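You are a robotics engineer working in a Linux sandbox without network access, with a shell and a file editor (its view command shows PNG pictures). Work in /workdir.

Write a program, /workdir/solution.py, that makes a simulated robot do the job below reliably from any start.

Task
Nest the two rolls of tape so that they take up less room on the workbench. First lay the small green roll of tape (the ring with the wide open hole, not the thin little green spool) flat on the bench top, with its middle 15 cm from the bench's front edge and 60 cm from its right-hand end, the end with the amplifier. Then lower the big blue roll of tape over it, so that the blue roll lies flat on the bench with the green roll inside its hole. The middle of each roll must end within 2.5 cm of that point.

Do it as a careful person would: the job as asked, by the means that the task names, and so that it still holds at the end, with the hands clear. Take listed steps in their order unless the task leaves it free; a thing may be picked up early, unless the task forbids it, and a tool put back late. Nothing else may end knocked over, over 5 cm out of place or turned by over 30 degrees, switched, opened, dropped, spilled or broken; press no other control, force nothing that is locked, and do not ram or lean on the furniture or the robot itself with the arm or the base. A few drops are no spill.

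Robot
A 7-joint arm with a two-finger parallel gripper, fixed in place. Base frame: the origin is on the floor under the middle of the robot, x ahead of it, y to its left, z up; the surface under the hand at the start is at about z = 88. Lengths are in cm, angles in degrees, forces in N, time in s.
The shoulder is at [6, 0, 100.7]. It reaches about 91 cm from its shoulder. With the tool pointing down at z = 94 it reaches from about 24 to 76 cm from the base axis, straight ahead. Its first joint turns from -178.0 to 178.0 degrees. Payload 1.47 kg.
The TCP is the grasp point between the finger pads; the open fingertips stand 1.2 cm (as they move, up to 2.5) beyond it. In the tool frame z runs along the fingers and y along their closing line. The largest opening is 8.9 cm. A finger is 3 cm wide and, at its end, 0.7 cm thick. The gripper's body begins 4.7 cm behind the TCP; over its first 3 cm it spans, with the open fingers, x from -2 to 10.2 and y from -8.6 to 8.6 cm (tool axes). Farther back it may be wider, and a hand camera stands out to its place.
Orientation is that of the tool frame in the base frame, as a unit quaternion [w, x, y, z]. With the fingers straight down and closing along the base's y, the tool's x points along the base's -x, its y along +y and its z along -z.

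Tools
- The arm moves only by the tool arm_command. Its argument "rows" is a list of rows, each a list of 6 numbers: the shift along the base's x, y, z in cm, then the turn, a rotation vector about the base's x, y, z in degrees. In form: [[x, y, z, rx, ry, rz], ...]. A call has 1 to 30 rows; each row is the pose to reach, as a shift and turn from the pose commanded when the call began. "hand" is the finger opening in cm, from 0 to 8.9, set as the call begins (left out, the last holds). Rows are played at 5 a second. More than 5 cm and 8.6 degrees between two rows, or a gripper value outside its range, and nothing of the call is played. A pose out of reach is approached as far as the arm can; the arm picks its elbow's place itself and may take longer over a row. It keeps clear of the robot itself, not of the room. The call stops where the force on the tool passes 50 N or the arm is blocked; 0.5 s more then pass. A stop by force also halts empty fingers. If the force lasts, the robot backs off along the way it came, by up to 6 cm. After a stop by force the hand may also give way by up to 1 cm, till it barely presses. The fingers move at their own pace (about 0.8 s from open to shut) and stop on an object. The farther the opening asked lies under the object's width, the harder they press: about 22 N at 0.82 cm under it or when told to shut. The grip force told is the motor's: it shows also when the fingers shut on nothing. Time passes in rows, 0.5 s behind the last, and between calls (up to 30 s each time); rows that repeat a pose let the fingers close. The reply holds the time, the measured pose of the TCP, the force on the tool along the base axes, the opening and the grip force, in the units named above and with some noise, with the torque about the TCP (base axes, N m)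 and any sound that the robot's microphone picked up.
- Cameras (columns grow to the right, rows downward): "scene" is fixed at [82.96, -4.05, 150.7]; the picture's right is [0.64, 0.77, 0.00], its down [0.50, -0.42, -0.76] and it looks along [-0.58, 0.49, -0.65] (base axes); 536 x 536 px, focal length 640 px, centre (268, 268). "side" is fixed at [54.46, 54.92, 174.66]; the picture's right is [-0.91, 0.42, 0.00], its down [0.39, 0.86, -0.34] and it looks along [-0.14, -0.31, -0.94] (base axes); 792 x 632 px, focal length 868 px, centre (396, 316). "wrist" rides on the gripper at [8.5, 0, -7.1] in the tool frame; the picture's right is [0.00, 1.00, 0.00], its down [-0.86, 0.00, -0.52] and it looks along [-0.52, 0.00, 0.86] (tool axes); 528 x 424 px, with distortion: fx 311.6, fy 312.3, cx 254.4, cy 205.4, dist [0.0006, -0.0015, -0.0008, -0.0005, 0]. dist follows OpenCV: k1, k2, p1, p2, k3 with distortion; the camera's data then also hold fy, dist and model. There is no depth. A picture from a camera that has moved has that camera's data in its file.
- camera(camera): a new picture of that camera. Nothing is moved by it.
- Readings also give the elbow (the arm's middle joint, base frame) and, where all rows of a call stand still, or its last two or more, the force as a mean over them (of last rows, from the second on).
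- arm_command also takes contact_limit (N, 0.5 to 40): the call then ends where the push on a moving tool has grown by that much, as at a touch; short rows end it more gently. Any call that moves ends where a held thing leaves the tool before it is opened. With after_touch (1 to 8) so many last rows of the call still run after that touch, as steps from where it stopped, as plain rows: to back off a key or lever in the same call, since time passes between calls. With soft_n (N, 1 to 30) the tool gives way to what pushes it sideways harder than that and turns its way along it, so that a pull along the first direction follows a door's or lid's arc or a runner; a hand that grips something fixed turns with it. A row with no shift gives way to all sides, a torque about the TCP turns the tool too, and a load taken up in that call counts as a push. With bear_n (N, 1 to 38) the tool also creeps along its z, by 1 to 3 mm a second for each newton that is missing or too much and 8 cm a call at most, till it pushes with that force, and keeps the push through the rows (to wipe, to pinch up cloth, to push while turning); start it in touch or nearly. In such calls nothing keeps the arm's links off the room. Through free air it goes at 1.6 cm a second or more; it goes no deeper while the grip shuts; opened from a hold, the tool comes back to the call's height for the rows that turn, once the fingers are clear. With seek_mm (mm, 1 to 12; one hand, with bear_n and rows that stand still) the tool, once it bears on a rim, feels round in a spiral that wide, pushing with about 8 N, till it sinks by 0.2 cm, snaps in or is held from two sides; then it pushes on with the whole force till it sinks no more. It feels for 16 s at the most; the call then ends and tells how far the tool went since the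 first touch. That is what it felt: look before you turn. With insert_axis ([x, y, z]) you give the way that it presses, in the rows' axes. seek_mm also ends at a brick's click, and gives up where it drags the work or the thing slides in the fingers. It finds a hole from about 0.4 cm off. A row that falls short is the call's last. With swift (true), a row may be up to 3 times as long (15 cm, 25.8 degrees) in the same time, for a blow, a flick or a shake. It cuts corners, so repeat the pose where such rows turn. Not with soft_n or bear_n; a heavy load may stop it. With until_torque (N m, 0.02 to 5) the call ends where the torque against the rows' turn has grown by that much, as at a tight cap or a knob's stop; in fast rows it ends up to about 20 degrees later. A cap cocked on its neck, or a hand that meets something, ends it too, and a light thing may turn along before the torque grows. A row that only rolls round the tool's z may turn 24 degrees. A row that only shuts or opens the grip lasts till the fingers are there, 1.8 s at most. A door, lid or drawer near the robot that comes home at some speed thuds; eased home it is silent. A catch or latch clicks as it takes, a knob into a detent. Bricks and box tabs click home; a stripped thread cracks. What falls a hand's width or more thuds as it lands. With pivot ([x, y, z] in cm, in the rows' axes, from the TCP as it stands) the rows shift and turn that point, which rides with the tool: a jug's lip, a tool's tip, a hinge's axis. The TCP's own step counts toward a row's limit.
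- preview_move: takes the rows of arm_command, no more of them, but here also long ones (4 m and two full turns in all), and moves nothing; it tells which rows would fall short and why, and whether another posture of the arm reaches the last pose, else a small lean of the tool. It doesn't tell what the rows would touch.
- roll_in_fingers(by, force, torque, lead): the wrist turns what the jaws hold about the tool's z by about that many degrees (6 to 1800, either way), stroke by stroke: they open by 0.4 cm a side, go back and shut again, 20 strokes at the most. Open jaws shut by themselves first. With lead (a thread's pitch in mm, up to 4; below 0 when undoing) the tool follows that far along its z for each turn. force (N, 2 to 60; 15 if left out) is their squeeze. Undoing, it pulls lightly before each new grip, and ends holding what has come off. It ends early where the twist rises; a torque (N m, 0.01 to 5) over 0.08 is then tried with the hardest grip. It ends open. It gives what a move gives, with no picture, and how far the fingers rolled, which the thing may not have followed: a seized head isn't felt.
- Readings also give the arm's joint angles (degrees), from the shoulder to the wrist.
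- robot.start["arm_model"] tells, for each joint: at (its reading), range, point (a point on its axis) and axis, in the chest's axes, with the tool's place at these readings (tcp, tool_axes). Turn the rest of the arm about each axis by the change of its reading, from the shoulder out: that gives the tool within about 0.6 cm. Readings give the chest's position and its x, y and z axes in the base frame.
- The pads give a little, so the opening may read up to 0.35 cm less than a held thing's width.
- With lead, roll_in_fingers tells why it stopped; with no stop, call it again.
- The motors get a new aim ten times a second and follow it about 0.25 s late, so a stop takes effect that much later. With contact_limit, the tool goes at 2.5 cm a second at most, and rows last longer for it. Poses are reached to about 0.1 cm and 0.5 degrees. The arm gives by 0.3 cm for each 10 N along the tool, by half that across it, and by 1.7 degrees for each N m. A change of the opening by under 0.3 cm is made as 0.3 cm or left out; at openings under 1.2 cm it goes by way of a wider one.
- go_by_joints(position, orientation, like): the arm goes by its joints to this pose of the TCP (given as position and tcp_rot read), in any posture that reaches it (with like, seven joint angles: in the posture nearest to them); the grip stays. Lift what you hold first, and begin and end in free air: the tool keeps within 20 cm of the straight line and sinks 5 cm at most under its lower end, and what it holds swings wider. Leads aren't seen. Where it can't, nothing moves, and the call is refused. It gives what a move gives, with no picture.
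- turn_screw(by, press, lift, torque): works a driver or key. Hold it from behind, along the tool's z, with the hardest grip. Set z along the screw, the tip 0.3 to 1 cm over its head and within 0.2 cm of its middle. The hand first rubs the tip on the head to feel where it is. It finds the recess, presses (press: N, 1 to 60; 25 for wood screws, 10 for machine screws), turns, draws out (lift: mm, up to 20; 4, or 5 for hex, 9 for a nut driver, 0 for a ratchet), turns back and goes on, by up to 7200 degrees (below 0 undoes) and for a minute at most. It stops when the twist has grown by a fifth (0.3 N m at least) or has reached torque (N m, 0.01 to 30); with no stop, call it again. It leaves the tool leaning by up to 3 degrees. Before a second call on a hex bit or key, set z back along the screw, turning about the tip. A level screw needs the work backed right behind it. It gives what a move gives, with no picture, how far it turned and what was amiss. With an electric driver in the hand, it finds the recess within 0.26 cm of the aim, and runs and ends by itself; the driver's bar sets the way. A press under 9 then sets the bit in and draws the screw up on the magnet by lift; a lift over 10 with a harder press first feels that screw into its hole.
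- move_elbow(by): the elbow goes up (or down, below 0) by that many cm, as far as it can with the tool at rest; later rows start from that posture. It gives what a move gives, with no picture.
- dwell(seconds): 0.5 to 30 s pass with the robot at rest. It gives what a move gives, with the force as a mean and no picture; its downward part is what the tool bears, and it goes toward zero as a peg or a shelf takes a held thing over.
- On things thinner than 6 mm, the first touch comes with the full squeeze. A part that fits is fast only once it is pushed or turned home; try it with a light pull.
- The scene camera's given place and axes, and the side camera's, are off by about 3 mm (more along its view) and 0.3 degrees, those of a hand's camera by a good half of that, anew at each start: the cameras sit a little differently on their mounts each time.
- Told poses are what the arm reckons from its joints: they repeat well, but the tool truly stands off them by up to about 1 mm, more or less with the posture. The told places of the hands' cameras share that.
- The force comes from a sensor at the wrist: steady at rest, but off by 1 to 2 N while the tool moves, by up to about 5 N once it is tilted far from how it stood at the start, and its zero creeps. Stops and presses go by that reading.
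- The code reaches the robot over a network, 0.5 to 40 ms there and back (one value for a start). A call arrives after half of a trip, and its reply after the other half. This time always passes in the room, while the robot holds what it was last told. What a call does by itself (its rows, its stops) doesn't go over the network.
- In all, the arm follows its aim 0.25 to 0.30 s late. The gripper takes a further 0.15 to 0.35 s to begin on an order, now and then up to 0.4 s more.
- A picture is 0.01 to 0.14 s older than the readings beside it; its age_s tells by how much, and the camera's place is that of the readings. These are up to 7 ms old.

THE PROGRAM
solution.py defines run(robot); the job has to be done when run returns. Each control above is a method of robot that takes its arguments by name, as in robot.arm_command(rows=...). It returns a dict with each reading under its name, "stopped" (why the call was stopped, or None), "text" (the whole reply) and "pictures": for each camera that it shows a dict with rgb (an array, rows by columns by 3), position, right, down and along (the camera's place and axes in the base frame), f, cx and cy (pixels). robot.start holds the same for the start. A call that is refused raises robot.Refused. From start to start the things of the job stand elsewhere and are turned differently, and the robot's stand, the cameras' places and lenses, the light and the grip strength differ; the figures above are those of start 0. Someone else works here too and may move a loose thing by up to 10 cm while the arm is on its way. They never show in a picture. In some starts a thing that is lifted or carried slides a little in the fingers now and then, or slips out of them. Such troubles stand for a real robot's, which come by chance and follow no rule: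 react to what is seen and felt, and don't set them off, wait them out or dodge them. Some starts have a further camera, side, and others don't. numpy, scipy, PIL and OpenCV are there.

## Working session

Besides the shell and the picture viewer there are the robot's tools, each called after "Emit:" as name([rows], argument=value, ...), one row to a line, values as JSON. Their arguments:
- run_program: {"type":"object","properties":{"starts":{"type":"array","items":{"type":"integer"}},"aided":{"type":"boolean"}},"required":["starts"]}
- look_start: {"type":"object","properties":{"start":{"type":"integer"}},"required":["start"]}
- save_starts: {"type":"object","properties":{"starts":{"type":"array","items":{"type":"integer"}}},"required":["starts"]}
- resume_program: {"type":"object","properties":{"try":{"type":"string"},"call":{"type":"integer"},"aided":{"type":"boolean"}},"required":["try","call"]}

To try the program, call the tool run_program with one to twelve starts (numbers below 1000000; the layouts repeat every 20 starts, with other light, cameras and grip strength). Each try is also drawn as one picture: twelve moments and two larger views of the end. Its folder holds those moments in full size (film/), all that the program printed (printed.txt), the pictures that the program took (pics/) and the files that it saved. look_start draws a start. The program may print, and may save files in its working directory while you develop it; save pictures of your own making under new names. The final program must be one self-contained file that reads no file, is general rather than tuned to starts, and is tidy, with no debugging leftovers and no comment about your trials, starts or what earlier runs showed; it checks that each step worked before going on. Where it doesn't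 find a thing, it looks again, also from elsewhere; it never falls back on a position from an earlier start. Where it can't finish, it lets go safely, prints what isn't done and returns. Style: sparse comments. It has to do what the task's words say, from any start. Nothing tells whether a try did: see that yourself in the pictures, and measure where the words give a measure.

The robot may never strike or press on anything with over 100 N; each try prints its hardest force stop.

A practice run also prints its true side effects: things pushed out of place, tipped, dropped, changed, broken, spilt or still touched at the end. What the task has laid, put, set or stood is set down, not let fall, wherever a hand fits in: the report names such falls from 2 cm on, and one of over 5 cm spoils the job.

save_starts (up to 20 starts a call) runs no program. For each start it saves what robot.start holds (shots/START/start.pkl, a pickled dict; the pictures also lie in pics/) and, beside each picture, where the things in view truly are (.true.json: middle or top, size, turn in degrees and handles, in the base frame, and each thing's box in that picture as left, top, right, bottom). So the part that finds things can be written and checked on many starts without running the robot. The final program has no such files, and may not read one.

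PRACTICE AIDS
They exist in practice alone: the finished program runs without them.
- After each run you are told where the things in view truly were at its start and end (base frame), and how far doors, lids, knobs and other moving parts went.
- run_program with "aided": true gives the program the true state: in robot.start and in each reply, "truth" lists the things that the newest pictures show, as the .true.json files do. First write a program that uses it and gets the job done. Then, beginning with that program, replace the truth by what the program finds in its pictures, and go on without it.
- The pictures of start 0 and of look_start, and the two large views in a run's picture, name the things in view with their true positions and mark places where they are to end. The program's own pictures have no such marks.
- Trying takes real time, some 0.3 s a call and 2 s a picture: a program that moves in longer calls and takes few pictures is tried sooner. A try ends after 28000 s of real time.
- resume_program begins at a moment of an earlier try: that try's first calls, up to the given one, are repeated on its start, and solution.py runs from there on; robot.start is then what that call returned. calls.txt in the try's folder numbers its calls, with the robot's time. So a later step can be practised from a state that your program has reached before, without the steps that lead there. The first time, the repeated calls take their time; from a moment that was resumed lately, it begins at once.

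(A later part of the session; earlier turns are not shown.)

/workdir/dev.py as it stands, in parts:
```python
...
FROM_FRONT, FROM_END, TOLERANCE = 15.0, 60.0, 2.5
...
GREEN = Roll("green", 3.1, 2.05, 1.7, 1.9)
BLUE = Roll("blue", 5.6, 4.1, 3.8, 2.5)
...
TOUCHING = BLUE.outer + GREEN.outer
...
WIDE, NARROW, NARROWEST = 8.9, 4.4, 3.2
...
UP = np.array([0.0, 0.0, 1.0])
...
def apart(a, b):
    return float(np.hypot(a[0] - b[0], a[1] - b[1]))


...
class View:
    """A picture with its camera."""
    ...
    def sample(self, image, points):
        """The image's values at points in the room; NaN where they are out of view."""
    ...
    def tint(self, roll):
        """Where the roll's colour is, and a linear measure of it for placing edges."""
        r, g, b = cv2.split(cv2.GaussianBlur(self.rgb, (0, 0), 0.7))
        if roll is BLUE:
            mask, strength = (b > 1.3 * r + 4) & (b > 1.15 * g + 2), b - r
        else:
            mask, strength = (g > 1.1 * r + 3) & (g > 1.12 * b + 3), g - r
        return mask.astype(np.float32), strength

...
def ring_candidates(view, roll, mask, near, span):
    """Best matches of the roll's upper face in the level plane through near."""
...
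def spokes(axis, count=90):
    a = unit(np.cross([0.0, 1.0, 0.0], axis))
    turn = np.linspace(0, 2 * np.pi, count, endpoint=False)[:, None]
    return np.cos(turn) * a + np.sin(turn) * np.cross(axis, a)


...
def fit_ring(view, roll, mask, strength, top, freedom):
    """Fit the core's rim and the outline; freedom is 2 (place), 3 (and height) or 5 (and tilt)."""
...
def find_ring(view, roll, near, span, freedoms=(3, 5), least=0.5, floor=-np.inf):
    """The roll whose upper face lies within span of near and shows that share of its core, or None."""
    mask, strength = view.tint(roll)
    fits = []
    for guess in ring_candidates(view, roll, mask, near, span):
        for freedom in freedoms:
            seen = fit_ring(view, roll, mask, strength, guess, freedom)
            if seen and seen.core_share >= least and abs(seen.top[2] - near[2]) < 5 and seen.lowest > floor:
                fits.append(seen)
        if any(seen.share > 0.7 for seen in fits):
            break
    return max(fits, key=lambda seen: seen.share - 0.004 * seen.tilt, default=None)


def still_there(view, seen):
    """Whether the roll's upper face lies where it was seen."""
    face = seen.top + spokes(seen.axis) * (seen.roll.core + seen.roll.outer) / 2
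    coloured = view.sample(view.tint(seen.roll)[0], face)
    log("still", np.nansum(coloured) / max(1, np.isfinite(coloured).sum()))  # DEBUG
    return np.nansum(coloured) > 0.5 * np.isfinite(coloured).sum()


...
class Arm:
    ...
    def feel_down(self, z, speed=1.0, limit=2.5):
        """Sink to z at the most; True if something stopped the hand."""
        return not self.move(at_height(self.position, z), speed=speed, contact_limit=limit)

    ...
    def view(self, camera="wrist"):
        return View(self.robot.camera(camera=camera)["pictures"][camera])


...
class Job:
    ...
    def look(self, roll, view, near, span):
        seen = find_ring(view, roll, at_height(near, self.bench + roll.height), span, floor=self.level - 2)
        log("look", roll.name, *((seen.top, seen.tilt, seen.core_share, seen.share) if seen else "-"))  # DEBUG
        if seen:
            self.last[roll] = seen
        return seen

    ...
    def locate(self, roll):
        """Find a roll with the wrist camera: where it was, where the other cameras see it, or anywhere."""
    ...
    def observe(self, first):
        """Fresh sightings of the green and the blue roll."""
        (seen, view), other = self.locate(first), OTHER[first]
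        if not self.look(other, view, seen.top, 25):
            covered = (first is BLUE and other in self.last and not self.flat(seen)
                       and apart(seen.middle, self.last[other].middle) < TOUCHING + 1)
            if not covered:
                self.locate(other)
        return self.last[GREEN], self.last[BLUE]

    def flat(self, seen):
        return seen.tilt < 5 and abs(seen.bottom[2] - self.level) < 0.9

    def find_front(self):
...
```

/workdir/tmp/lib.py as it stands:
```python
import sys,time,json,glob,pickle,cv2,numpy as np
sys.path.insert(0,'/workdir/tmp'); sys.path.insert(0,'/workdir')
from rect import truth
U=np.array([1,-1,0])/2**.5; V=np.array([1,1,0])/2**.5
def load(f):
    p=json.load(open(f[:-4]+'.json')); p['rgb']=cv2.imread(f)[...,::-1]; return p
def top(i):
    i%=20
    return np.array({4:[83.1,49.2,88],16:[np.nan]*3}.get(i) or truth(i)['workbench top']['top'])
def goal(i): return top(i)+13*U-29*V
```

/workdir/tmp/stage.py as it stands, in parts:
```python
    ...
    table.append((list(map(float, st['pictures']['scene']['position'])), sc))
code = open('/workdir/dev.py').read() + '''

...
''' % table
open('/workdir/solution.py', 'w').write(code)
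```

```bash
cd /workdir/tmp && cat > cast.py <<'EOF'
from lib import *
import dev
from dev import *
dev.log=lambda *a:None
from multiprocessing import Pool
def one(d):
    out={}
    for f in sorted(glob.glob(d+'/pics/*wrist.png'))[1:]:
        v=View(load(f))
        if v.axes[2,2]>-0.5 or not 107<v.eye[2]<112: continue
        for roll in (GREEN,BLUE):
            near=v.eye+v.axes[2]*((88+roll.height-v.eye[2])/v.axes[2,2])
            s=find_ring(v,roll,near,25,floor=86)
            if not s or s.share<0.6: continue
            def col(r,dz=0): 
                pts=s.top+spokes(s.axis)*r-dz*UP
                return np.array([np.nanmedian(v.sample(c,pts)) for c in cv2.split(v.rgb)])
            out.setdefault(roll.name,[]).append(np.r_[col((roll.core+roll.outer)/2),col((roll.core+roll.hole)/2),col(BLUE.outer+3,roll.height),s.bottom[2]-88,s.tilt])
    return d,out
ds=[d for r in ('008','009','010','017') for d in glob.glob(f'/workdir/runs/{r}_*')]
with Pool(4) as P: R=P.map(one,ds)
np.set_printoptions(precision=2,suppress=True,linewidth=200)
for n in ('green','blue'):
    A=np.array([a for d,o in R for a in o.get(n,[])])
    for nm,k in (('face',0),('core',3),('wood',6)):
        c=A[:,k:k+3]; print(n,nm,'g',np.percentile(c[:,1],[0,50,100]),'g/r',np.percentile(c[:,1]/c[:,0],[0,5,50,95,100]),'b/g',np.percentile(c[:,2]/c[:,1],[0,5,50,95,100]))
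    print(n,'dz',np.percentile(A[:,9],[0,5,50,95,100]),'tilt',A[:,10].max())
print('spread within start',sorted(round(float(np.ptp([a[9] for n in o for a in o[n]])),2) for d,o in R)[-6:])
EOF
timeout 560 python3 cast.py
```

```text
green face g [118.69 155.77 241.89] g/r [1.37 1.62 1.89 2.02 2.11] b/g [0.46 0.46 0.53 0.64 0.73]
green core g [160.23 206.44 255.  ] g/r [0.86 0.89 0.94 1.   1.03] b/g [0.72 0.73 0.79 0.87 0.9 ]
green wood g [ 93.51 127.81 211.76] g/r [0.7  0.71 0.77 0.83 0.86] b/g [0.59 0.6  0.67 0.72 0.75]
green dz [-0.93 -0.62 -0.16  0.29  0.65] tilt 4.761631885480644
blue face g [ 87.47 119.29 173.96] g/r [1.36 1.41 1.51 1.64 1.7 ] b/g [1.46 1.56 1.68 1.8  1.84]
blue core g [165.74 209.8  255.  ] g/r [0.87 0.89 0.94 0.98 1.03] b/g [0.77 0.78 0.86 0.96 0.98]
blue wood g [ 92.76 132.91 191.89] g/r [0.71 0.72 0.78 0.82 0.84] b/g [0.59 0.63 0.69 0.76 0.78]
blue dz [-0.97 -0.47 -0.05  0.37  0.61] tilt 2.0088684188612147
spread within start [0.43, 0.44, 0.54, 0.56, 0.7, 0.83]
```

```bash
cd /workdir/tmp && cat > light2.py <<'EOF'
from lib import *
import dev
from dev import *
dev.log=lambda *a:None
from multiprocessing import Pool
import collections
mods={'same':(1,1,1),'dark':(.6,.6,.6),'bright':(1.25,1.25,1.25),'warm':(1.08,1,.9),'cool':(.9,1,1.1),'green':(.95,1.06,.95),'magenta':(1.05,.94,1.05)}
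def mk(gk,bk,bg):
    def tint(self, roll):
        r, g, b = cv2.split(cv2.GaussianBlur(self.rgb, (0, 0), 0.7))
        if roll is BLUE: mask, strength = (b > bk * r + 4) & (b > bg * g + 2), b - r
        else: mask, strength = (g > gk * r + 3) & (g > 1.12 * b + 3), g - r
        return mask.astype(np.float32), strength
    return tint
V_={'old':mk(1.1,1.3,1.15),'a':mk(1.16,1.2,1.1),'b':mk(1.22,1.4,1.2)}
def test(f):
    p=load(f); v0=View(p); out=[]
    if v0.axes[2,2]>-0.5 or v0.eye[2]<107: return out
    for roll in (GREEN,BLUE):
        View.tint=V_['old']
        near=v0.eye+v0.axes[2]*((88+roll.height-v0.eye[2])/v0.axes[2,2])
        s0=find_ring(v0,roll,near,40,floor=86)
        if not s0 or s0.share<0.6: continue
        for name,t in V_.items():
            View.tint=t
            for k,g in mods.items():
                v=View(p); v.rgb=np.clip(v.rgb*np.float32(g),0,255)
                s=find_ring(v,roll,s0.top,14,floor=86)
                far=v0.eye[2]>113
                out.append((roll.name,name,k,'miss' if not s else 'off' if apart(s.top,s0.top)>0.5+far or abs(s.top[2]-s0.top[2])>1+far or s.tilt>7.5 else 'ok',s.share if s else 0))
    return out
fs=sorted(glob.glob('/workdir/runs/017_*/pics/*wrist.png')+glob.glob('/workdir/runs/008_*/pics/*wrist.png'))
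with Pool(4) as P: R=[o for r in P.map(test,fs) for o in r]
c=collections.Counter(o[:4] for o in R)
for r in ('green','blue'):
  for n in V_:
    print(r,n,{k:(c[r,n,k,'off'],c[r,n,k,'miss']) for k in mods},round(np.mean([o[4] for o in R if o[:2]==(r,n)]),3),c[r,n,'same','ok'])
EOF
timeout 570 python3 light2.py
```

```text
green old {'same': (0, 0), 'dark': (1, 0), 'bright': (2, 1), 'warm': (1, 0), 'cool': (2, 1), 'green': (1, 12), 'magenta': (6, 0)} 0.898 102
green a {'same': (1, 0), 'dark': (1, 0), 'bright': (1, 4), 'warm': (7, 0), 'cool': (0, 0), 'green': (0, 3), 'magenta': (9, 2)} 0.901 101
green b {'same': (3, 0), 'dark': (4, 0), 'bright': (6, 4), 'warm': (17, 1), 'cool': (0, 0), 'green': (0, 0), 'magenta': (17, 5)} 0.887 99
blue old {'same': (0, 0), 'dark': (0, 0), 'bright': (0, 1), 'warm': (5, 0), 'cool': (1, 0), 'green': (0, 0), 'magenta': (0, 0)} 0.952 97
blue a {'same': (0, 0), 'dark': (0, 0), 'bright': (0, 0), 'warm': (0, 0), 'cool': (1, 2), 'green': (0, 0), 'magenta': (0, 0)} 0.969 97
blue b {'same': (0, 0), 'dark': (0, 0), 'bright': (0, 2), 'warm': (11, 2), 'cool': (0, 0), 'green': (1, 1), 'magenta': (0, 0)} 0.918 97
```

```bash
cd /workdir && python3 - <<'EOF'
s = open('dev.py').read()
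def rep(a, b):
    global s
    assert s.count(a) == 1, (s.count(a), a)
    s = s.replace(a, b)
rep('''    def tint(self, roll):
''', '''    def tint(self, roll, strictness=1.0):
''')
rep('''            mask, strength = (b > 1.3 * r + 4) & (b > 1.15 * g + 2), b - r
''', '''            mask, strength = (b > 1.22 * strictness * r + 4) & (b > 1.1 * strictness * g + 2), b - r
''')
rep('''            mask, strength = (g > 1.1 * r + 3) & (g > 1.12 * b + 3), g - r
''', '''            mask, strength = (g > 1.11 * strictness * r + 3) & (g > 1.12 * b + 3), g - r
''')
a = s.index('    mask, strength = view.tint(roll)\n    fits = []')
b = s.index('def still_there')
s = s[:a] + '''    for strictness in (1.0, 1.1, 0.94):
        mask, strength = view.tint(roll, strictness)
        fits = []
        for guess in ring_candidates(view, roll, mask, near, span):
            for freedom in freedoms:
                seen = fit_ring(view, roll, mask, strength, guess, freedom)
                if seen and seen.core_share >= least and abs(seen.top[2] - near[2]) < 5 and seen.lowest > floor:
                    fits.append(seen)
            if any(seen.share > 0.7 for seen in fits):
                break
        if fits:
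            return max(fits, key=lambda seen: seen.share - 0.004 * seen.tilt)
    return None


''' + s[b:]
rep('''        return seen.tilt < 5 and abs(seen.bottom[2] - self.level) < 0.9
''', '''        return seen.tilt < 7.5 and seen.bottom[2] < self.level + 1.4
''')
open('dev.py', 'w').write(s)
EOF
cd tmp && python3 - <<'EOF'
s=open('light2.py').read()
a=s.index('def mk('); b=s.index('def test')
s=s[:a]+"V_={'old':View.tint}\n"+s[b:]
open('light2.py','w').write(s)
EOF
timeout 280 python3 light2.py; timeout 290 python3 fp.py | cut -c16-200 | tail
```

```text
green old {'same': (1, 0), 'dark': (0, 0), 'bright': (3, 0), 'warm': (3, 0), 'cool': (2, 0), 'green': (2, 0), 'magenta': (5, 0)} 0.917 101
blue old {'same': (0, 0), 'dark': (0, 0), 'bright': (0, 0), 'warm': (2, 0), 'cool': (1, 0), 'green': (0, 0), 'magenta': (0, 0)} 0.97 97

/009_start8/pics/042_wrist.png', 'green', 0, [69.2, 22.5, 89.5], 0, np.float64(0.56), np.float64(0.53))
```

```bash
cd /workdir && python3 - <<'EOF'
s = open('dev.py').read()
def rep(a, b):
    global s
    assert s.count(a) == 1, (s.count(a), a)
    s = s.replace(a, b)
a = s.index('        if not self.look(other, view, seen.top, 25):')
b = s.index('        return self.last[GREEN], self.last[BLUE]')
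s = s[:a] + '''        beside = self.look(other, view, seen.top, 25)
        covered = (first is BLUE and other in self.last and not self.flat(seen)
                   and apart(seen.middle, self.last[other].middle) < TOUCHING + 1)
        if not (covered or (beside and beside.share > 0.7)):
            self.locate(other)
''' + s[b:]
open('dev.py', 'w').write(s)
EOF
cat > tmp/final.py <<'EOF'
import re
s = ''.join(l for l in open('/workdir/dev.py') if '# DEBUG' not in l)
s = re.sub(r'\n{4,}', '\n\n\n', s)
open('/workdir/solution.py', 'w').write(s)
EOF
python3 tmp/final.py; python3 -m pyflakes solution.py 2>&1 | head; awk 'length>118' solution.py; wc -l solution.py; sed -n '1,32p;/^class Job/,$p' solution.py
```

```text
python3.13: No module named pyflakes
                point += self.inward * max(0.0, (self.goal - point) @ self.inward - FROM_FRONT + self.held.outer + 4.5)
820 solution.py
"""Lay the green roll of tape at its place on the bench and lower the blue roll over it."""
from collections import namedtuple
from contextlib import suppress

import cv2
import numpy as np
from scipy.ndimage import map_coordinates, uniform_filter1d
from scipy.optimize import least_squares
from scipy.spatial.transform import Rotation

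FROM_FRONT, FROM_END, TOLERANCE = 15.0, 60.0, 2.5
BENCH_Z = 88.0

# Radii of the tape, of the card core and of the hole; then the height.
Roll = namedtuple("Roll", "name outer core hole height")
GREEN = Roll("green", 3.1, 2.05, 1.7, 1.9)
BLUE = Roll("blue", 5.6, 4.1, 3.8, 2.5)
OTHER = {GREEN: BLUE, BLUE: GREEN}
PLAY = BLUE.hole - GREEN.outer
TOUCHING = BLUE.outer + GREEN.outer
WALL = (BLUE.outer + BLUE.hole) / 2 - 0.15

SHOULDER = np.array([6.0, 0.0, 100.7])
ARM_LENGTH, HAND_LENGTH, WRIST_OFFSET = 64.9, 24.7, 7.6
WIDE, NARROW, NARROWEST = 8.9, 4.4, 3.2
NEAR, ROOM = 0.9, 12.5
MOST_STEPS, MOST_REGRIPS = 16, 4
HOVER, CARRY = 8.0, 3.3
UP = np.array([0.0, 0.0, 1.0])


class Unfinished(Exception):
class Job:
    def __init__(self, robot):
        self.arm = Arm(robot)
        self.fixed = [name for name in robot.start["pictures"] if name != "wrist"]
        self.bench = BENCH_Z        # the top's height, as felt
        self.level = BENCH_Z        # the same, as the wrist camera sees it from close by
        self.goal = self.inward = self.right = None
        self.felt = False
        self.last = {}              # the newest sighting of each roll
        self.held = None            # the roll in the hand
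        self.grip = self.width = None
        self.origin = None          # where it was taken from
        self.offset = None          # the middle of its upper face, in the tool frame
        self.normal = None          # its axis, in the tool frame
        self.height = None          # the TCP's height for carrying it
        self.regrips = 0
        self.green_laid = False

    @property
    def seat(self):
        """The green roll's place: the blue one ends nearer the front, to leave room for a finger."""
        return self.goal + PLAY * self.inward

    # ---- looking

    def travel(self, target, yaw, lean=0.0, **options):
        """Move the empty hand, clear of what lies on the bench."""
        arm = self.arm
        target = within_reach(target, yaw, lean, 0.5)
        if arm.position[2] < self.bench + HOVER - 1:
            arm.move(at_height(arm.position, self.bench + HOVER), speed=8)
        if arm.move(target, yaw, lean, **options):
            return
        arm.shift(8 * UP)
        high = within_reach(at_height(target, max(target[2], self.bench + 20)), yaw, lean, 3.0)
        if not (arm.swing(high, yaw, lean) and arm.move(target, yaw, lean, **options)):
            raise Unfinished("the arm can't get to where it is needed")

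    def lookout(self, point, yaw, height):
        """A place for the TCP from which the wrist camera sees the point."""
        place = at_height(point, self.bench + height) + heading(yaw) * 0.3 * (height - HOVER)
        return within_reach(place, spare=1.5)

    def look(self, roll, view, near, span):
        seen = find_ring(view, roll, at_height(near, self.bench + roll.height), span, floor=self.level - 2)
        if seen:
            self.last[roll] = seen
        return seen

    def hints(self, roll, views=None):
        """Rough places of a roll from the fixed cameras, the surest first."""
        near = at_height(SHOULDER, self.bench + roll.height)
        found = [find_ring(view, roll, near, 95, freedoms=(2,), least=0.4)
                 for view in views or map(self.arm.view, self.fixed)]
        return [seen.top for seen in sorted(filter(None, found), key=lambda seen: -seen.share)]

    def locate(self, roll):
        """Find a roll with the wrist camera: where it was, where the other cameras see it, or anywhere."""
        yaw = azimuth(-self.right)

        def places():
            if roll in self.last:
                yield self.last[roll].top, yaw, 15
            for hint in self.hints(roll):
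                yield hint, yaw, 15
            for turn in (0, -90):
                for along in (0, -20, -40, -60, 20):
                    yield self.goal + along * self.right, yaw + turn, 28

        for point, facing, height in places():
            self.travel(self.lookout(point, facing, height), facing, hand=WIDE)
            view = self.arm.view()
            seen = self.look(roll, view, point, 12 + height)
            if seen:
                return seen, view
        raise Unfinished("the %s roll is nowhere to be seen" % roll.name)

    def observe(self, first):
        """Fresh sightings of the green and the blue roll."""
        (seen, view), other = self.locate(first), OTHER[first]
        beside = self.look(other, view, seen.top, 25)
        covered = (first is BLUE and other in self.last and not self.flat(seen)
                   and apart(seen.middle, self.last[other].middle) < TOUCHING + 1)
        if not (covered or (beside and beside.share > 0.7)):
            self.locate(other)
        return self.last[GREEN], self.last[BLUE]

    def flat(self, seen):
        return seen.tilt < 7.5 and seen.bottom[2] < self.level + 1.4

    def find_front(self):
        """Look down on the rolls and the bench's edge before them; its inward normal and points on it."""
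        arm = self.arm
        views = [View(arm.robot.start["pictures"][name]) for name in self.fixed]
        hints = [hint for roll in (GREEN, BLUE) for hint in self.hints(roll, views)[:1]]
        points = [np.mean(hints, 0)] if hints else []
        for point in points + [SHOULDER + 55 * heading(turn) for turn in (45, 15, 75, -15, -45)]:
            yaw = bearing(point) + 85
            place = self.lookout(point, yaw, 30)
            if not arm.swing(place, yaw):
                self.travel(place, yaw)
            view = arm.view()
            rolls = [self.look(roll, view, point, 45) for roll in (GREEN, BLUE)]
            heights = [seen.bottom[2] for seen in rolls if seen and seen.tilt < 8]
            if heights and abs(np.mean(heights) - self.bench) > 1.0:
                self.bench = self.level = float(np.mean(heights))
            inward, origin = heading(bearing(point)), at_height(point, self.bench)
            front = straight_edge(wood_borders(view, origin, inward, (-45, 10), (-30, 30)), inward, 45, 15)
            if front:
                return front
        raise Unfinished("the bench's front edge wasn't found")

    def survey(self):
        """Measure the bench's front edge and right-hand end, and from them the goal."""
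        inward, edge = self.find_front()
        for inset, height, lean in ((4, 26, 55), (10, 32, 65), (5, 30, -22), (10, 22, -35)):
            right = np.cross(inward, UP)
            yaw = azimuth(right * lean)
            place = at_height(SHOULDER, self.bench + height)
            place += inward * ((edge.mean(0) - place) @ inward + inset)
            while spare_reach(place + right, yaw, lean) > 2.0:
                place += right
            self.travel(place, yaw, lean)
            view = self.arm.view()
            origin = at_height(place - inset * inward, self.bench)
            more = wood_borders(view, origin, inward, (-5, 5), (-10, 45))
            inward, edge = straight_edge(np.vstack([edge, more]), inward, 3, 15) or (inward, edge)
            right = np.cross(inward, UP)
            origin += inward * ((edge.mean(0) - origin) @ inward)
            end = straight_edge(wood_borders(view, origin, -right, (-80, 10), (1, 25)), -right, 3, 8)
            if end:
                corner = origin + right * np.median((end[1] - origin) @ right)
                self.inward, self.right = inward, right
                self.goal = corner + FROM_FRONT * inward - FROM_END * right
                return
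        raise Unfinished("the bench's right-hand end wasn't found")

    # ---- taking a roll

    def plan_grip(self, seen, refused):
        """How to take a roll: the green one across, the blue one by its wall."""
        green, other = seen.roll is GREEN, self.last.get(OTHER[seen.roll])
        if green:
            ways = [(lean, 0, WIDE) for lean in (0, 12, 24, 36)]
        else:
            ways = [(0, side, opening) for side in (-1, 1) for opening in (NARROW, NARROWEST)]
        plans = []
        for turn in range(-50, 150, 10):
            yaw = bearing(seen.middle) + turn
            across, line = heading(yaw), heading(yaw - 90)
            for lean, side, opening in ways:
                point = seen.middle + side * WALL * line
                corners = [point + s * (opening / 2 + t) * line + w * across
                           for s in (-1, 1) for t in (0, 0.8) for w in (-1.5, 0, 1.5)]
                room = min(apart(c, other.middle) for c in corners) - other.roll.outer if other else 9.0
                cost = abs(wrap(yaw - azimuth(-self.right))) / 90 + (side > 0) + lean / 10 + (opening == NARROWEST)
                cost += 3 * max(0, 0.7 - spare_reach(at_height(point, self.bench + HOVER), yaw, lean))
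                cost += 1.5 * max(0, 2.0 - room) + 6 * max(0, 0.4 - room)
                cost += sum(4 * max(0, 1 - abs(wrap(yaw - bad)) / 50) for bad in refused)
                if green and seen.tilt > 8:
                    cost += 8 * abs(line @ unit(at_height(seen.axis, 0)))
                plans.append((cost, Grip(yaw, lean, side, opening, room)))
        return min(plans, key=lambda plan: plan[0])[1]

    def grip_point(self, seen, grip):
        return seen.middle + grip.side * WALL * heading(grip.yaw - 90)

    def reach_round(self, roll):
        """Bring the open fingers down on both sides of a roll until they touch; its sighting and the grip."""
        arm, refused, seen = self.arm, [], self.last[roll]
        for _ in range(8):
            grip = self.plan_grip(seen, refused)
            hover = at_height(self.grip_point(seen, grip), max(self.bench + HOVER, seen.top[2] + 5.5))
            self.travel(hover, grip.yaw, grip.lean, hand=grip.opening)
            before, seen = seen, self.look(roll, arm.view(), seen.top, 14)
            if seen is None:
                seen, _ = self.locate(roll)
                continue
            if apart(seen.middle, before.middle) > 1.2:
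                continue
            tips = tip_length(grip.opening, grip.lean)
            highest = seen.top[2] + roll.outer * np.hypot(*seen.axis[:2])
            arm.move(at_height(self.grip_point(seen, grip), max(highest, self.bench + BLUE.height) + tips + 1.0),
                     grip.yaw, grip.lean)
            touched = arm.feel_down(self.bench + tips + 0.6, speed=2.5) or arm.feel_down(self.bench + tips - 1.2)
            floor = arm.position[2] - tips
            if not still_there(arm.view(), seen):
                continue
            if touched and floor < self.bench + 0.7:
                if self.flat(seen):
                    self.bench = min(self.bench, floor) if self.felt else floor
                    self.level, self.felt = seen.bottom[2], True
                return seen, grip, floor
            # A finger that stands on the other roll may still reach the top of this one's wall.
            if touched and grip.room < 0.4 and seen.top[2] - self.level + self.bench > floor + 0.35:
                return seen, grip, floor
            refused.append(grip.yaw)
        raise Unfinished("the fingers can't get round the %s roll" % roll.name)

    def pick(self, roll):
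        """Take a roll and lift it just clear of the other; False if it had better be taken anew."""
        arm = self.arm
        seen, self.grip, floor = self.reach_round(roll)
        width = 2 * roll.outer if roll is GREEN else roll.outer - roll.hole + 0.2
        raised = max(0.0, seen.lowest - self.level)
        tips = max(self.bench + raised + (0.2 if roll is GREEN else 0.6), floor + 0.1)
        point = self.grip_point(seen, self.grip)
        arm.move(at_height(point, tips + tip_length(width, self.grip.lean)), self.grip.yaw, self.grip.lean)
        arm.grip(0)
        if abs(arm.opening - width) > 0.8:
            arm.grip(self.grip.opening)
            raise Lost
        self.held, self.width, self.origin = roll, arm.opening, seen.middle
        self.note_pose(seen)
        taken = self.offset
        arm.shift(max(CARRY - raised, 1.0) * UP, speed=6)
        self.height = arm.position[2]
        self.check_hold()
        seen = self.in_hand(arm.view())
        askew = seen.tilt > 5 or abs(self.offset[2] - taken[2]) > 0.5 or not seen.share
        self.regrips += askew
        return not askew or self.regrips > MOST_REGRIPS

    # ---- with a roll in the hand

    def note_pose(self, seen):
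        arm = self.arm
        self.offset, self.normal = arm.axes.T @ (seen.top - arm.position), arm.axes.T @ seen.axis

    def check_hold(self):
        arm = self.arm
        for _ in range(3):
            steady = abs(arm.opening - self.width) < 0.3 and arm.squeeze > 5
            self.width = arm.opening
            if arm.opening < 1.0 or (steady and "left the tool" not in (arm.stopped or "")):
                break
            arm.grip(0)
        if arm.opening < 1.0:
            self.part_with()
            raise Lost

    def part_with(self):
        """Note that the held roll now lies under where it hung."""
        roll, self.held = self.held, None
        top = at_height(self.arm.position + self.arm.axes @ self.offset, self.level + roll.height)
        self.last[roll] = Sighting(roll, top, UP, 0, 0)

    def in_hand(self, view):
        """The held roll's pose as the picture shows it, or else as it was last seen in the fingers."""
        arm = self.arm
        top = arm.position + arm.axes @ self.offset
        seen = find_ring(view, self.held, top, 3.5, freedoms=(5,), least=0.35)
        if seen:
            self.note_pose(seen)
        else:
            arm.grip(0)
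            self.check_hold()
        return seen or Sighting(self.held, top, arm.axes @ self.normal, 0, 0)

    def detour(self, start, end):
        """Waypoints that lead round the other roll, on the bench and within reach."""
        other = self.last[OTHER[self.held]].middle
        length = apart(start, end)
        if length < 1 or min(apart(start, other), apart(end, other)) < TOUCHING:
            return []
        ahead = at_height(end - start, 0) / length
        aside = np.cross(UP, ahead)
        if not 0 < (other - start) @ ahead < length or abs((other - start) @ aside) > TOUCHING:
            return []
        routes = []
        for side in (-1, 1):
            route = []
            for along in (-3.5, 3.5):
                point = at_height(other + side * (TOUCHING + 0.5) * aside + along * ahead, self.height)
                point += self.inward * max(0.0, (self.goal - point) @ self.inward - FROM_FRONT + self.held.outer + 4.5)
                route.append(within_reach(point, spare=0.8))
            way = apart(start, route[0]) + apart(route[1], end)
            routes.append((way - 10 * min(apart(point, other) for point in route), route))
        return min(routes, key=lambda route: route[0])[1]

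    def carry(self, target):
        """Carry the held roll level to above target, gripped from the bench's front if by its wall."""
        arm = self.arm
        if self.grip.side:
            yaw = azimuth(self.grip.side * self.right)
        else:
            yaw = bearing(target) + np.clip(wrap(arm.yaw - bearing(target)), -130, 130)
        if arm.position[2] < self.height - 0.3:
            arm.move(at_height(arm.position, self.height), speed=6)
            self.check_hold()
        for point in self.detour(arm.position + arm.axes @ self.offset, target) + [target]:
            z = self.height + (arm.axes @ self.offset)[2]
            arrived = arm.move(at_height(point, z), yaw if point is target or self.grip.side else None,
                               self.grip.lean, speed=10, offset=self.offset)
            self.check_hold()
            if not arrived:
                return False
        return True

    def resting_height(self, seen):
        """The TCP's height at which the held roll, as just seen, meets the bench."""
        return self.arm.position[2] - (seen.lowest - self.level)

    def sink(self, rest):
        """Lower the held roll until it touches; False if it is seen to have stopped short of the bench."""
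        arm = self.arm
        if not arm.feel_down(min(rest + 0.6, arm.position[2] - 0.1), speed=2.5):
            arm.feel_down(self.bench + tip_length(self.width, self.grip.lean) - 0.4)
        self.check_hold()
        if arm.position[2] < rest + 0.9:
            return True
        seen = self.in_hand(arm.view())
        return not seen.share or seen.lowest < self.level + 0.9

    def let_go(self, by):
        arm = self.arm
        self.part_with()
        arm.grip(self.width + by)
        arm.shift(2.5 * UP, speed=4)

    def set_down(self, target):
        """Set the held roll on the bench at target; False, and still held, if something is in the way."""
        arm = self.arm
        if not self.carry(target):
            return False
        seen = self.in_hand(arm.view())
        rest = self.resting_height(seen)
        if apart(seen.middle, target) > 0.25:
            arm.shift(at_height(target - seen.middle, 0), speed=6)
        if not self.sink(rest):
            return False
        self.let_go(1.3)
        return True

    def put_aside(self):
        """Set the held roll down on the nearest free spot that leaves the goal clear."""
        other = OTHER[self.held]
        here = self.arm.position + self.arm.axes @ self.offset
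        taken = [self.seat, self.last[other].middle] + self.hints(other)
        spots = [self.goal + along * self.right for along in range(-50, 21, 5)]
        spots = [s for s in spots if spare_reach(at_height(s, self.bench + HOVER)) > 0.5] + [self.origin]
        for _ in range(4):
            spot = min(spots, key=lambda s: apart(s, here) + 20 * sum(max(0, ROOM - apart(s, t)) for t in taken))
            if self.set_down(spot):
                return
            taken.append(spot)
        raise Unfinished("there is no free spot for the %s roll" % self.held.name)

    def centre_over_green(self):
        """Centre the blue roll's hole over the green roll, seen through it; the blue's pose, or None."""
        arm = self.arm
        for _ in range(4):
            view = arm.view()
            blue = self.in_hand(view)
            near = at_height(self.last[GREEN].middle, self.level + GREEN.height)
            green = find_ring(view, GREEN, near, 2.5, freedoms=(2,), least=0.25)
            if not green or not blue.share or blue.tilt > 10 or apart(green.middle, self.seat) > NEAR + 0.2:
                return None
            miss = at_height(green.middle - blue.bottom, 0)
            if np.linalg.norm(miss) > 0.12:
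                arm.shift(miss, speed=6)
                self.check_hold()
            if np.linalg.norm(miss) < 0.35:
                return blue
        return None

    def lower_over_green(self):
        """Lower the blue roll round the green one and let go; False, and still held, if it won't go."""
        arm = self.arm
        for _ in range(2):
            blue = self.carry(self.last[GREEN].middle) and self.centre_over_green()
            if not blue:
                return False
            rest = self.resting_height(blue)
            # Centred until the fingertips near the green roll's top; then aside, so the inner finger fits.
            met = arm.feel_down(self.bench + GREEN.height + 0.15 + tip_length(self.width), speed=2.5)
            self.check_hold()
            if met:
                continue
            for step in (PLAY, 0.3):
                arm.shift(step * self.grip.side * arm.axes[:, 1] + (0.3 if met else 0) * UP, speed=3)
                self.check_hold()
                met = not self.sink(rest)
                if not met:
                    self.let_go(0.7)
                    return True
        return False

    # ---- the steps

    def lay_green(self):
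        if not (self.pick(GREEN) and self.set_down(self.seat)):
            self.put_aside()

    def lay_blue(self):
        if not (self.pick(BLUE) and self.lower_over_green()):
            self.put_aside()

    def clear_blue(self):
        self.pick(BLUE)
        self.put_aside()

    def work(self):
        self.survey()
        newest = GREEN
        for _ in range(MOST_STEPS):
            green, blue = self.observe(newest)
            gap = apart(green.middle, blue.middle)
            nested = gap < PLAY + 0.5 and self.flat(green) and self.flat(blue)
            if nested and max(apart(seen.middle, self.goal) for seen in (green, blue)) < TOLERANCE - 0.7:
                return
            self.green_laid = self.flat(green) and apart(green.middle, self.seat) < NEAR
            green_on_top = gap < TOUCHING and self.flat(blue) and not self.flat(green)
            if nested or (gap < TOUCHING and not self.flat(blue)):
                step, newest = self.clear_blue, BLUE
            elif self.green_laid:
                step, newest = self.lay_blue, BLUE
            elif apart(blue.middle, self.seat) < ROOM - 1 and not green_on_top:
                step, newest = self.clear_blue, BLUE
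            else:
                step, newest = self.lay_green, GREEN
            try:
                step()
            except Lost:
                print("The %s roll isn't in the fingers; looking for it again." % newest.name)
        raise Unfinished("the tries are used up")

    def give_up(self):
        """Put down what is held and take the hand clear."""
        arm = self.arm
        if self.held:
            arm.feel_down(self.bench + tip_length(arm.opening, arm.lean) - 0.4, speed=2.0)
            arm.grip(arm.opening + 0.8)
        if arm.position[2] < self.bench + 14:
            arm.move(at_height(arm.position, self.bench + 14), speed=6)


def run(robot):
    job = Job(robot)
    try:
        job.work()
        print("The green roll lies inside the blue one at the goal.")
    except (Unfinished, robot.Refused) as why:
        undone = "" if job.green_laid else "laying the green roll at its place and "
        print("Not done: %slowering the blue roll over the green one (%s)." % (undone, why))
        with suppress(robot.Refused):
            job.give_up()
```

```bash
cd /workdir && python3 - <<'EOF'
s = open('dev.py').read()
def rep(a, b):
    global s
    assert s.count(a) == 1, (s.count(a), a)
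    s = s.replace(a, b)
rep('''            heights = [seen.bottom[2] for seen in rolls if seen and seen.tilt < 8]
            if heights and abs(np.mean(heights) - self.bench) > 1.0:
''', '''            heights = [seen.bottom[2] for seen in rolls if seen and seen.tilt < 8 and seen.share > 0.7]
            if heights and min(abs(height - self.bench) for height in heights) > 1.5:
''')
rep('''or arm.feel_down(self.bench + tips - 1.2)''', '''or arm.feel_down(self.bench + tips - 1.8)''')
rep('''            if touched and floor < self.bench + 0.7:
''', '''            if touched and floor < self.bench + (0.7 if self.felt else 1.4):
''')
rep('''                point += self.inward * max(0.0, (self.goal - point) @ self.inward - FROM_FRONT + self.held.outer + 4.5)
''', '''                from_front = FROM_FRONT + (point - self.goal) @ self.inward
                point += self.inward * max(0.0, self.held.outer + 4.5 - from_front)
''')
rep('''WIDE, NARROW, NARROWEST = 8.9, 4.4, 3.2
NEAR, ROOM = 0.9, 12.5
MOST_STEPS, MOST_REGRIPS = 16, 4
HOVER, CARRY = 8.0, 3.3
''', '''WIDE, NARROW, NARROWEST = 8.9, 4.4, 3.2     # finger openings
HOVER, CARRY = 8.0, 3.3                     # heights over the bench: the empty hand, a carried roll
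NEAR, ROOM = 0.9, 12.5                      # distances between middles: in place, out of the way
MOST_STEPS, MOST_REGRIPS = 16, 4
''')
rep('''        self.goal = self.inward = self.right = None
        self.felt = False
''', '''        self.felt = False
        self.goal = self.inward = self.right = None
''')
open('dev.py', 'w').write(s)
EOF
python3 tmp/final.py; python3 -c "import ast;ast.parse(open('solution.py').read())"; grep -nE 'log\(|DEBUG|open\(|trial' solution.py; sed -n '/^def find_ring/,/^def wood_borders/p' solution.py; md5sum solution.py
```

```text
def find_ring(view, roll, near, span, freedoms=(3, 5), least=0.5, floor=-np.inf):
    """The roll whose upper face lies within span of near and shows that share of its core, or None."""
    for strictness in (1.0, 1.1, 0.94):
        mask, strength = view.tint(roll, strictness)
        fits = []
        for guess in ring_candidates(view, roll, mask, near, span):
            for freedom in freedoms:
                seen = fit_ring(view, roll, mask, strength, guess, freedom)
                if seen and seen.core_share >= least and abs(seen.top[2] - near[2]) < 5 and seen.lowest > floor:
                    fits.append(seen)
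            if any(seen.share > 0.7 for seen in fits):
                break
        if fits:
            return max(fits, key=lambda seen: seen.share - 0.004 * seen.tilt)
    return None


def still_there(view, seen):
    """Whether the roll's upper face lies where it was seen."""
    face = seen.top + spokes(seen.axis) * (seen.roll.core + seen.roll.outer) / 2
    coloured = view.sample(view.tint(seen.roll)[0], face)
    return np.nansum(coloured) > 0.5 * np.isfinite(coloured).sum()


def wood_borders(view, origin, inward, across, along):
b5a55085fcc5a5001ae886ef0fcb3932  solution.py
```

Emit:
run_program(starts=[1032,1033,1034,1035,1036,1037,1038,1039,1040,1041,1042,1043])

```text
start 1032: the program ran to its end; ended at 77 s after 56 calls; force stops 0; side effects: none; picture: runs/018_start1032/film.png
truly, at the start (base frame, cm): insulating tape middle [32.0, 56.7, 88.9], turned -2.0 degrees; workbench top top [72.5, 52.7, 88.0], turned -45.0 degrees; masking tape middle [42.3, 42.1, 89.2], turned 37.0 degrees; blue plectrum middle [46.0, 61.4, 88.1], turned 55.0 degrees
truly, at the end (base frame, cm): insulating tape middle [61.2, 23.2, 88.9], turned -1.0 degrees; workbench top top [72.5, 52.7, 88.0], turned -45.0 degrees; masking tape middle [60.7, 22.8, 89.2], turned 39.0 degrees; spare guitar neck middle [83.9, 26.1, 89.0], turned -45.0 degrees; green nine-volt battery middle [68.0, 50.9, 88.8], turned -30.0 degrees; white scratchplate middle [86.4, 48.3, 88.1], turned -45.0 degrees; battery test key middle [68.4, 62.0, 90.9], slid to -0.0 (shut 0.0, open 0.2); blue plectrum middle [46.0, 61.4, 88.1], turned 55.0 degrees; wire offcut middle [52.4, 65.2, 88.2], turned -5.0 degrees; battery tester middle [67.1, 65.8, 89.3], turned -45.0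 degrees
truly, parts that move: battery test key slides from 0 (shut) to 2 (open) mm: -0 at the start, -0 to -0 on the way, -0 at the end; second bench drawer slides from 0 (shut) to 360 (open) mm: 0 at the start, 0 to 0 on the way, 0 at the end
The green roll lies inside the blue one at the goal.

start 1033: the program ran to its end; ended at 75 s after 52 calls; force stops 0; side effects: none; picture: runs/018_start1033/film.png
truly, at the start (base frame, cm): insulating tape middle [21.1, 52.5, 88.9], turned -85.0 degrees; workbench top top [68.9, 49.2, 88.0], turned -45.0 degrees; masking tape middle [39.8, 39.8, 89.2], turned -72.0 degrees
truly, at the end (base frame, cm): insulating tape middle [57.7, 19.6, 88.9], turned -86.0 degrees; workbench top top [68.9, 49.2, 88.0], turned -45.0 degrees; masking tape middle [57.2, 19.1, 89.2], turned -75.0 degrees; spare guitar neck middle [80.4, 22.6, 89.0], turned -45.0 degrees; green nine-volt battery middle [64.5, 47.3, 88.8], turned -30.0 degrees; white scratchplate middle [82.9, 44.7, 88.1], turned -45.0 degrees; battery test key middle [64.8, 58.5, 90.9], slid to -0.0 (shut 0.0, open 0.2); blue plectrum middle [42.4, 57.9, 88.1], turned 55.0 degrees; wire offcut middle [48.9, 61.7, 88.2], turned -5.0 degrees; battery tester middle [63.6, 62.3, 89.3], turned -45.0 degrees
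truly, parts that move: tuner switch turns from -14 (shut) to 14 (open) degrees: -14 at the start, -14 to -14 on the way, -14 at the end; battery test key slides from 0 (shut) to 2 (open) mm: -0 at the start, -0 to -0 on the way, -0 at the end; second bench drawer slides from 0 (shut) to 360 (open) mm: 0 at the start, 0 to 0 on the way, 0 at the end
The green roll lies inside the blue one at the goal.

start 1034: the program ran to its end; ended at 73 s after 53 calls; force stops 0; side effects: none; picture: runs/018_start1034/film.png
truly, at the start (base frame, cm): insulating tape middle [33.4, 53.0, 88.9], turned 68.0 degrees; workbench top top [79.5, 52.7, 88.0], turned -45.0 degrees; masking tape middle [48.4, 40.5, 89.2], turned 73.0 degrees
truly, at the end (base frame, cm): insulating tape middle [68.7, 22.9, 88.9], turned 68.0 degrees; workbench top top [79.5, 52.7, 88.0], turned -45.0 degrees; masking tape middle [68.2, 22.4, 89.2], turned 79.0 degrees; spare guitar neck middle [91.0, 26.1, 89.0], turned -45.0 degrees; green nine-volt battery middle [75.1, 50.9, 88.8], turned -30.0 degrees; white scratchplate middle [93.5, 48.3, 88.1], turned -45.0 degrees; battery test key middle [75.4, 62.0, 90.9], slid to -0.0 (shut 0.0, open 0.2); battery tester middle [74.2, 65.8, 89.3], turned -45.0 degrees
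truly, parts that move: battery test key slides from 0 (shut) to 2 (open) mm: -0 at the start, -0 to -0 on the way, -0 at the end
The green roll lies inside the blue one at the goal.

start 1035: the program ran to its end; ended at 76 s after 54 calls; force stops 0; side effects: none; picture: runs/018_start1035/film.png
truly, at the start (base frame, cm): insulating tape middle [36.3, 53.1, 88.9], turned -88.0 degrees; workbench top top [76.0, 49.2, 88.0], turned -45.0 degrees; masking tape middle [55.9, 32.1, 89.2], turned 36.0 degrees
truly, at the end (base frame, cm): insulating tape middle [64.9, 19.7, 88.9], turned -89.0 degrees; workbench top top [76.0, 49.2, 88.0], turned -45.0 degrees; masking tape middle [64.4, 19.2, 89.2], turned 39.0 degrees; spare guitar neck middle [87.4, 22.6, 89.0], turned -45.0 degrees; green nine-volt battery middle [71.5, 47.3, 88.8], turned -30.0 degrees; white scratchplate middle [89.9, 44.7, 88.1], turned -45.0 degrees; battery test key middle [71.9, 58.5, 90.9], slid to -0.0 (shut 0.0, open 0.2); blue plectrum middle [49.5, 57.9, 88.1], turned 55.0 degrees; wire offcut middle [55.9, 61.7, 88.2], turned -5.0 degrees; battery tester middle [70.7, 62.3, 89.3], turned -45.0 degrees
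truly, parts that move: battery test key slides from 0 (shut) to 2 (open) mm: -0 at the start, -0 to -0 on the way, -0 at the end
The green roll lies inside the blue one at the goal.

start 1036: the program ran to its end; ended at 93 s after 71 calls; force stops 0; side effects: none; picture: runs/018_start1036/film.png
truly, at the start (base frame, cm): insulating tape middle [27.8, 50.8, 88.9], turned 151.0 degrees; workbench top top [76.0, 49.2, 88.0], turned -45.0 degrees; masking tape middle [44.6, 29.6, 89.2], turned -63.0 degrees; blue plectrum middle [49.5, 57.9, 88.1], turned 55.0 degrees
truly, at the end (base frame, cm): insulating tape middle [64.9, 19.9, 88.9], turned 150.0 degrees; workbench top top [76.0, 49.2, 88.0], turned -45.0 degrees; masking tape middle [64.4, 19.3, 89.2], turned -63.0 degrees; spare guitar neck middle [87.4, 22.6, 89.0], turned -45.0 degrees; green nine-volt battery middle [71.5, 47.3, 88.8], turned -30.0 degrees; white scratchplate middle [89.9, 44.7, 88.1], turned -45.0 degrees; battery test key middle [71.9, 58.5, 90.9], slid to -0.0 (shut 0.0, open 0.2); blue plectrum middle [49.5, 57.9, 88.1], turned 55.0 degrees; wire offcut middle [55.9, 61.7, 88.2], turned -5.0 degrees; battery tester middle [70.7, 62.3, 89.3], turned -45.0 degrees
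truly, parts that move: battery test key slides from 0 (shut) to 2 (open) mm: -0 at the start, -0 to -0 on the way, -0 at the end
The blue roll isn't in the fingers; looking for it again.
The green roll lies inside the blue one at the goal.

start 1037: the program ran to its end; ended at 75 s after 54 calls; force stops 0; side effects: none; picture: runs/018_start1037/film.png
truly, at the start (base frame, cm): insulating tape middle [29.6, 55.1, 88.9], turned 118.0 degrees; workbench top top [72.5, 52.7, 88.0], turned -45.0 degrees; masking tape middle [46.7, 34.2, 89.2], turned -48.0 degrees
truly, at the end (base frame, cm): insulating tape middle [61.3, 23.3, 88.9], turned 119.0 degrees; masking tape middle [60.8, 22.7, 89.2], turned -51.0 degrees; spare guitar neck middle [83.9, 26.1, 89.0], turned -45.0 degrees; blue plectrum middle [46.0, 61.4, 88.1], turned 55.0 degrees
The green roll lies inside the blue one at the goal.

start 1038: the program ran to its end; ended at 81 s after 61 calls; force stops 0; side effects: none; picture: runs/018_start1038/film.png
truly, at the start (base frame, cm): insulating tape middle [33.9, 49.8, 88.9], turned 93.0 degrees; workbench top top [76.0, 49.1, 88.0], turned -45.0 degrees; masking tape middle [45.3, 38.3, 89.2], turned 105.0 degrees; blue plectrum middle [49.5, 57.9, 88.1], turned 55.0 degrees; red plectrum middle [47.3, 60.8, 88.1], turned -15.0 degrees; desoldering wick middle [44.4, 67.6, 88.4], turned 25.0 degrees; red hookup wire middle [34.4, 75.1, 90.8], turned -45.0 degrees; pot holding block middle [33.2, 76.4, 89.5], turned -45.0 degrees; volume pot middle [32.2, 77.4, 90.3], turned -45.0 degrees
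truly, at the end (base frame, cm): insulating tape middle [65.1, 19.6, 88.9], turned 88.0 degrees; workbench top top [76.0, 49.1, 88.0], turned -45.0 degrees; masking tape middle [64.6, 19.0, 89.2], turned 103.0 degrees; spare guitar neck middle [87.4, 22.5, 89.0], turned -45.0 degrees; green nine-volt battery middle [71.5, 47.3, 88.8], turned -30.0 degrees; white scratchplate middle [89.9, 44.7, 88.1], turned -45.0 degrees; battery test key middle [71.9, 58.5, 90.9], slid to -0.0 (shut 0.0, open 0.2); blue plectrum middle [49.5, 57.9, 88.1], turned 55.0 degrees; wire offcut middle [55.9, 61.7, 88.2], turned -5.0 degrees; battery tester middle [70.7, 62.2, 89.3], turned -45.0 degrees
truly, parts that move: battery test key slides from 0 (shut) to 2 (open) mm: -0 at the start, -0 to -0 on the way, -0 at the end
The green roll lies inside the blue one at the goal.

start 1039: the program ran to its end; ended at 75 s after 54 calls; force stops 0; side effects: none; picture: runs/018_start1039/film.png
truly, at the start (base frame, cm): insulating tape middle [29.7, 45.3, 88.9], turned 6.0 degrees; workbench top top [72.5, 45.6, 88.0], turned -45.0 degrees; masking tape middle [49.9, 26.2, 89.2], turned 22.0 degrees; blue plectrum middle [46.0, 54.4, 88.1], turned 55.0 degrees; red plectrum middle [43.8, 57.2, 88.1], turned -15.0 degrees; desoldering wick middle [40.8, 64.0, 88.4], turned 25.0 degrees; red hookup wire middle [30.9, 71.6, 90.8], turned -45.0 degrees
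truly, at the end (base frame, cm): insulating tape middle [61.0, 16.5, 88.9], turned 2.0 degrees; workbench top top [72.5, 45.6, 88.0], turned -45.0 degrees; masking tape middle [60.6, 15.9, 89.2], turned 24.0 degrees; spare guitar neck middle [83.9, 19.0, 89.0], turned -45.0 degrees; green nine-volt battery middle [68.0, 43.8, 88.8], turned -30.0 degrees; white scratchplate middle [86.4, 41.2, 88.1], turned -45.0 degrees; blue plectrum middle [46.0, 54.4, 88.1], turned 55.0 degrees; wire offcut middle [52.4, 58.1, 88.2], turned -5.0 degrees; battery tester middle [67.2, 58.7, 89.3], turned -45.0 degrees
The green roll lies inside the blue one at the goal.

start 1040: the program ran to its end; ended at 70 s after 53 calls; force stops 0; side effects: none; picture: runs/018_start1040/film.png
truly, at the start (base frame, cm): insulating tape middle [33.9, 55.9, 88.9], turned -90.0 degrees; workbench top top [76.0, 56.2, 88.0], turned -45.0 degrees; masking tape middle [52.5, 36.8, 89.2], turned -41.0 degrees
truly, at the end (base frame, cm): insulating tape middle [64.8, 26.7, 88.9], turned -92.0 degrees; workbench top top [76.0, 56.2, 88.0], turned -45.0 degrees; masking tape middle [64.3, 26.2, 89.2], turned -44.0 degrees; spare guitar neck middle [87.4, 29.6, 89.0], turned -45.0 degrees; green nine-volt battery middle [71.5, 54.4, 88.8], turned -30.0 degrees; white scratchplate middle [89.9, 51.8, 88.1], turned -45.0 degrees; battery test key middle [71.9, 65.6, 90.9], slid to -0.0 (shut 0.0, open 0.2); blue plectrum middle [49.5, 65.0, 88.1], turned 55.0 degrees; wire offcut middle [55.9, 68.7, 88.2], turned -5.0 degrees; battery tester middle [70.7, 69.3, 89.3], turned -45.0 degrees; white lithium cell middle [81.3, 67.2, 91.7], turned -45.0 degrees
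truly, parts that move: battery test key slides from 0 (shut) to 2 (open) mm: -0 at the start, -0 to -0 on the way, -0 at the end; tuner switch turns from -14 (shut) to 14 (open) degrees: -14 at the start, -14 to -14 on the way, -14 at the end; tuner input jack turns from 0 (shut) to 8 (open) degrees: 0 at the start, 0 to 0 on the way, 0 at the end; second bench drawer slides from 0 (shut) to 360 (open) mm: 0 at the start, 0 to 0 on the way, 0 at the end
The green roll lies inside the blue one at the goal.

start 1041: the program ran to its end; ended at 76 s after 55 calls; force stops 0; side effects: none; picture: runs/018_start1041/film.png
truly, at the start (base frame, cm): insulating tape middle [26.9, 51.7, 88.9], turned -173.0 degrees; masking tape middle [39.7, 37.2, 89.2], turned 137.0 degrees; blue plectrum middle [46.0, 54.4, 88.1], turned 55.0 degrees
truly, at the end (base frame, cm): insulating tape middle [61.0, 16.2, 88.9], turned -176.0 degrees; masking tape middle [60.5, 15.7, 89.2], turned 138.0 degrees; spare guitar neck middle [83.9, 19.0, 89.0], turned -45.0 degrees; green nine-volt battery middle [68.0, 43.8, 88.8], turned -30.0 degrees; white scratchplate middle [86.4, 41.2, 88.1], turned -45.0 degrees; blue plectrum middle [46.0, 54.4, 88.1], turned 55.0 degrees
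The green roll lies inside the blue one at the goal.

start 1042: the program ran to its end; ended at 74 s after 55 calls; force stops 0; side effects: none; picture: runs/018_start1042/film.png
truly, at the start (base frame, cm): insulating tape middle [32.4, 53.0, 88.9], turned -17.0 degrees; workbench top top [76.0, 49.2, 88.0], turned -45.0 degrees; masking tape middle [52.5, 34.1, 89.2], turned -156.0 degrees
truly, at the end (base frame, cm): insulating tape middle [64.8, 19.9, 88.9], turned -17.0 degrees; workbench top top [76.0, 49.2, 88.0], turned -45.0 degrees; masking tape middle [64.4, 19.5, 89.2], turned -160.0 degrees; spare guitar neck middle [87.4, 22.6, 89.0], turned -45.0 degrees; green nine-volt battery middle [71.5, 47.3, 88.8], turned -30.0 degrees; white scratchplate middle [89.9, 44.7, 88.1], turned -45.0 degrees; battery test key middle [71.9, 58.5, 90.9], slid to -0.0 (shut 0.0, open 0.2); blue plectrum middle [49.5, 57.9, 88.1], turned 55.0 degrees; wire offcut middle [55.9, 61.7, 88.2], turned -5.0 degrees; battery tester middle [70.7, 62.3, 89.3], turned -45.0 degrees; white lithium cell middle [81.3, 60.1, 91.7], turned -45.0 degrees
truly, parts that move: battery test key slides from 0 (shut) to 2 (open) mm: -0 at the start, -0 to -0 on the way, -0 at the end
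The green roll lies inside the blue one at the goal.

start 1043: the program ran to its end; ended at 71 s after 52 calls; force stops 0; side effects: none; picture: runs/018_start1043/film.png
truly, at the start (base frame, cm): insulating tape middle [39.0, 46.3, 88.9], turned 75.0 degrees; workbench top top [76.0, 42.1, 88.0], turned -45.0 degrees; masking tape middle [48.9, 32.3, 89.2], turned -66.0 degrees; blue plectrum middle [49.5, 50.8, 88.1], turned 55.0 degrees; red plectrum middle [47.3, 53.7, 88.1], turned -15.0 degrees; desoldering wick middle [44.3, 60.5, 88.4], turned 25.0 degrees; wire offcut middle [55.9, 54.6, 88.2], turned -5.0 degrees; red hookup wire middle [34.4, 68.1, 90.8], turned -45.0 degrees; pot holding block middle [33.2, 69.3, 89.5], turned -45.0 degrees
truly, at the end (base frame, cm): insulating tape middle [64.6, 13.0, 88.9], turned 74.0 degrees; workbench top top [76.0, 42.1, 88.0], turned -45.0 degrees; masking tape middle [64.2, 12.5, 89.2], turned -70.0 degrees; spare guitar neck middle [87.4, 15.5, 89.0], turned -45.0 degrees; green nine-volt battery middle [71.5, 40.3, 88.8], turned -30.0 degrees; white scratchplate middle [89.9, 37.7, 88.1], turned -45.0 degrees; battery test key middle [71.9, 51.4, 90.9], slid to -0.0 (shut 0.0, open 0.2); blue plectrum middle [49.5, 50.8, 88.1], turned 55.0 degrees; wire offcut middle [55.9, 54.6, 88.2], turned -5.0 degrees; battery tester middle [70.7, 55.2, 89.3], turned -45.0 degrees; white lithium cell middle [81.3, 53.1, 91.7], turned -45.0 degrees
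truly, parts that move: battery test key slides from 0 (shut) to 2 (open) mm: -0 at the start, -0 to -0 on the way, -0 at the end; second bench drawer slides from 0 (shut) to 360 (open) mm: 0 at the start, 0 to 0 on the way, 0 at the end
The green roll lies inside the blue one at the goal.
```

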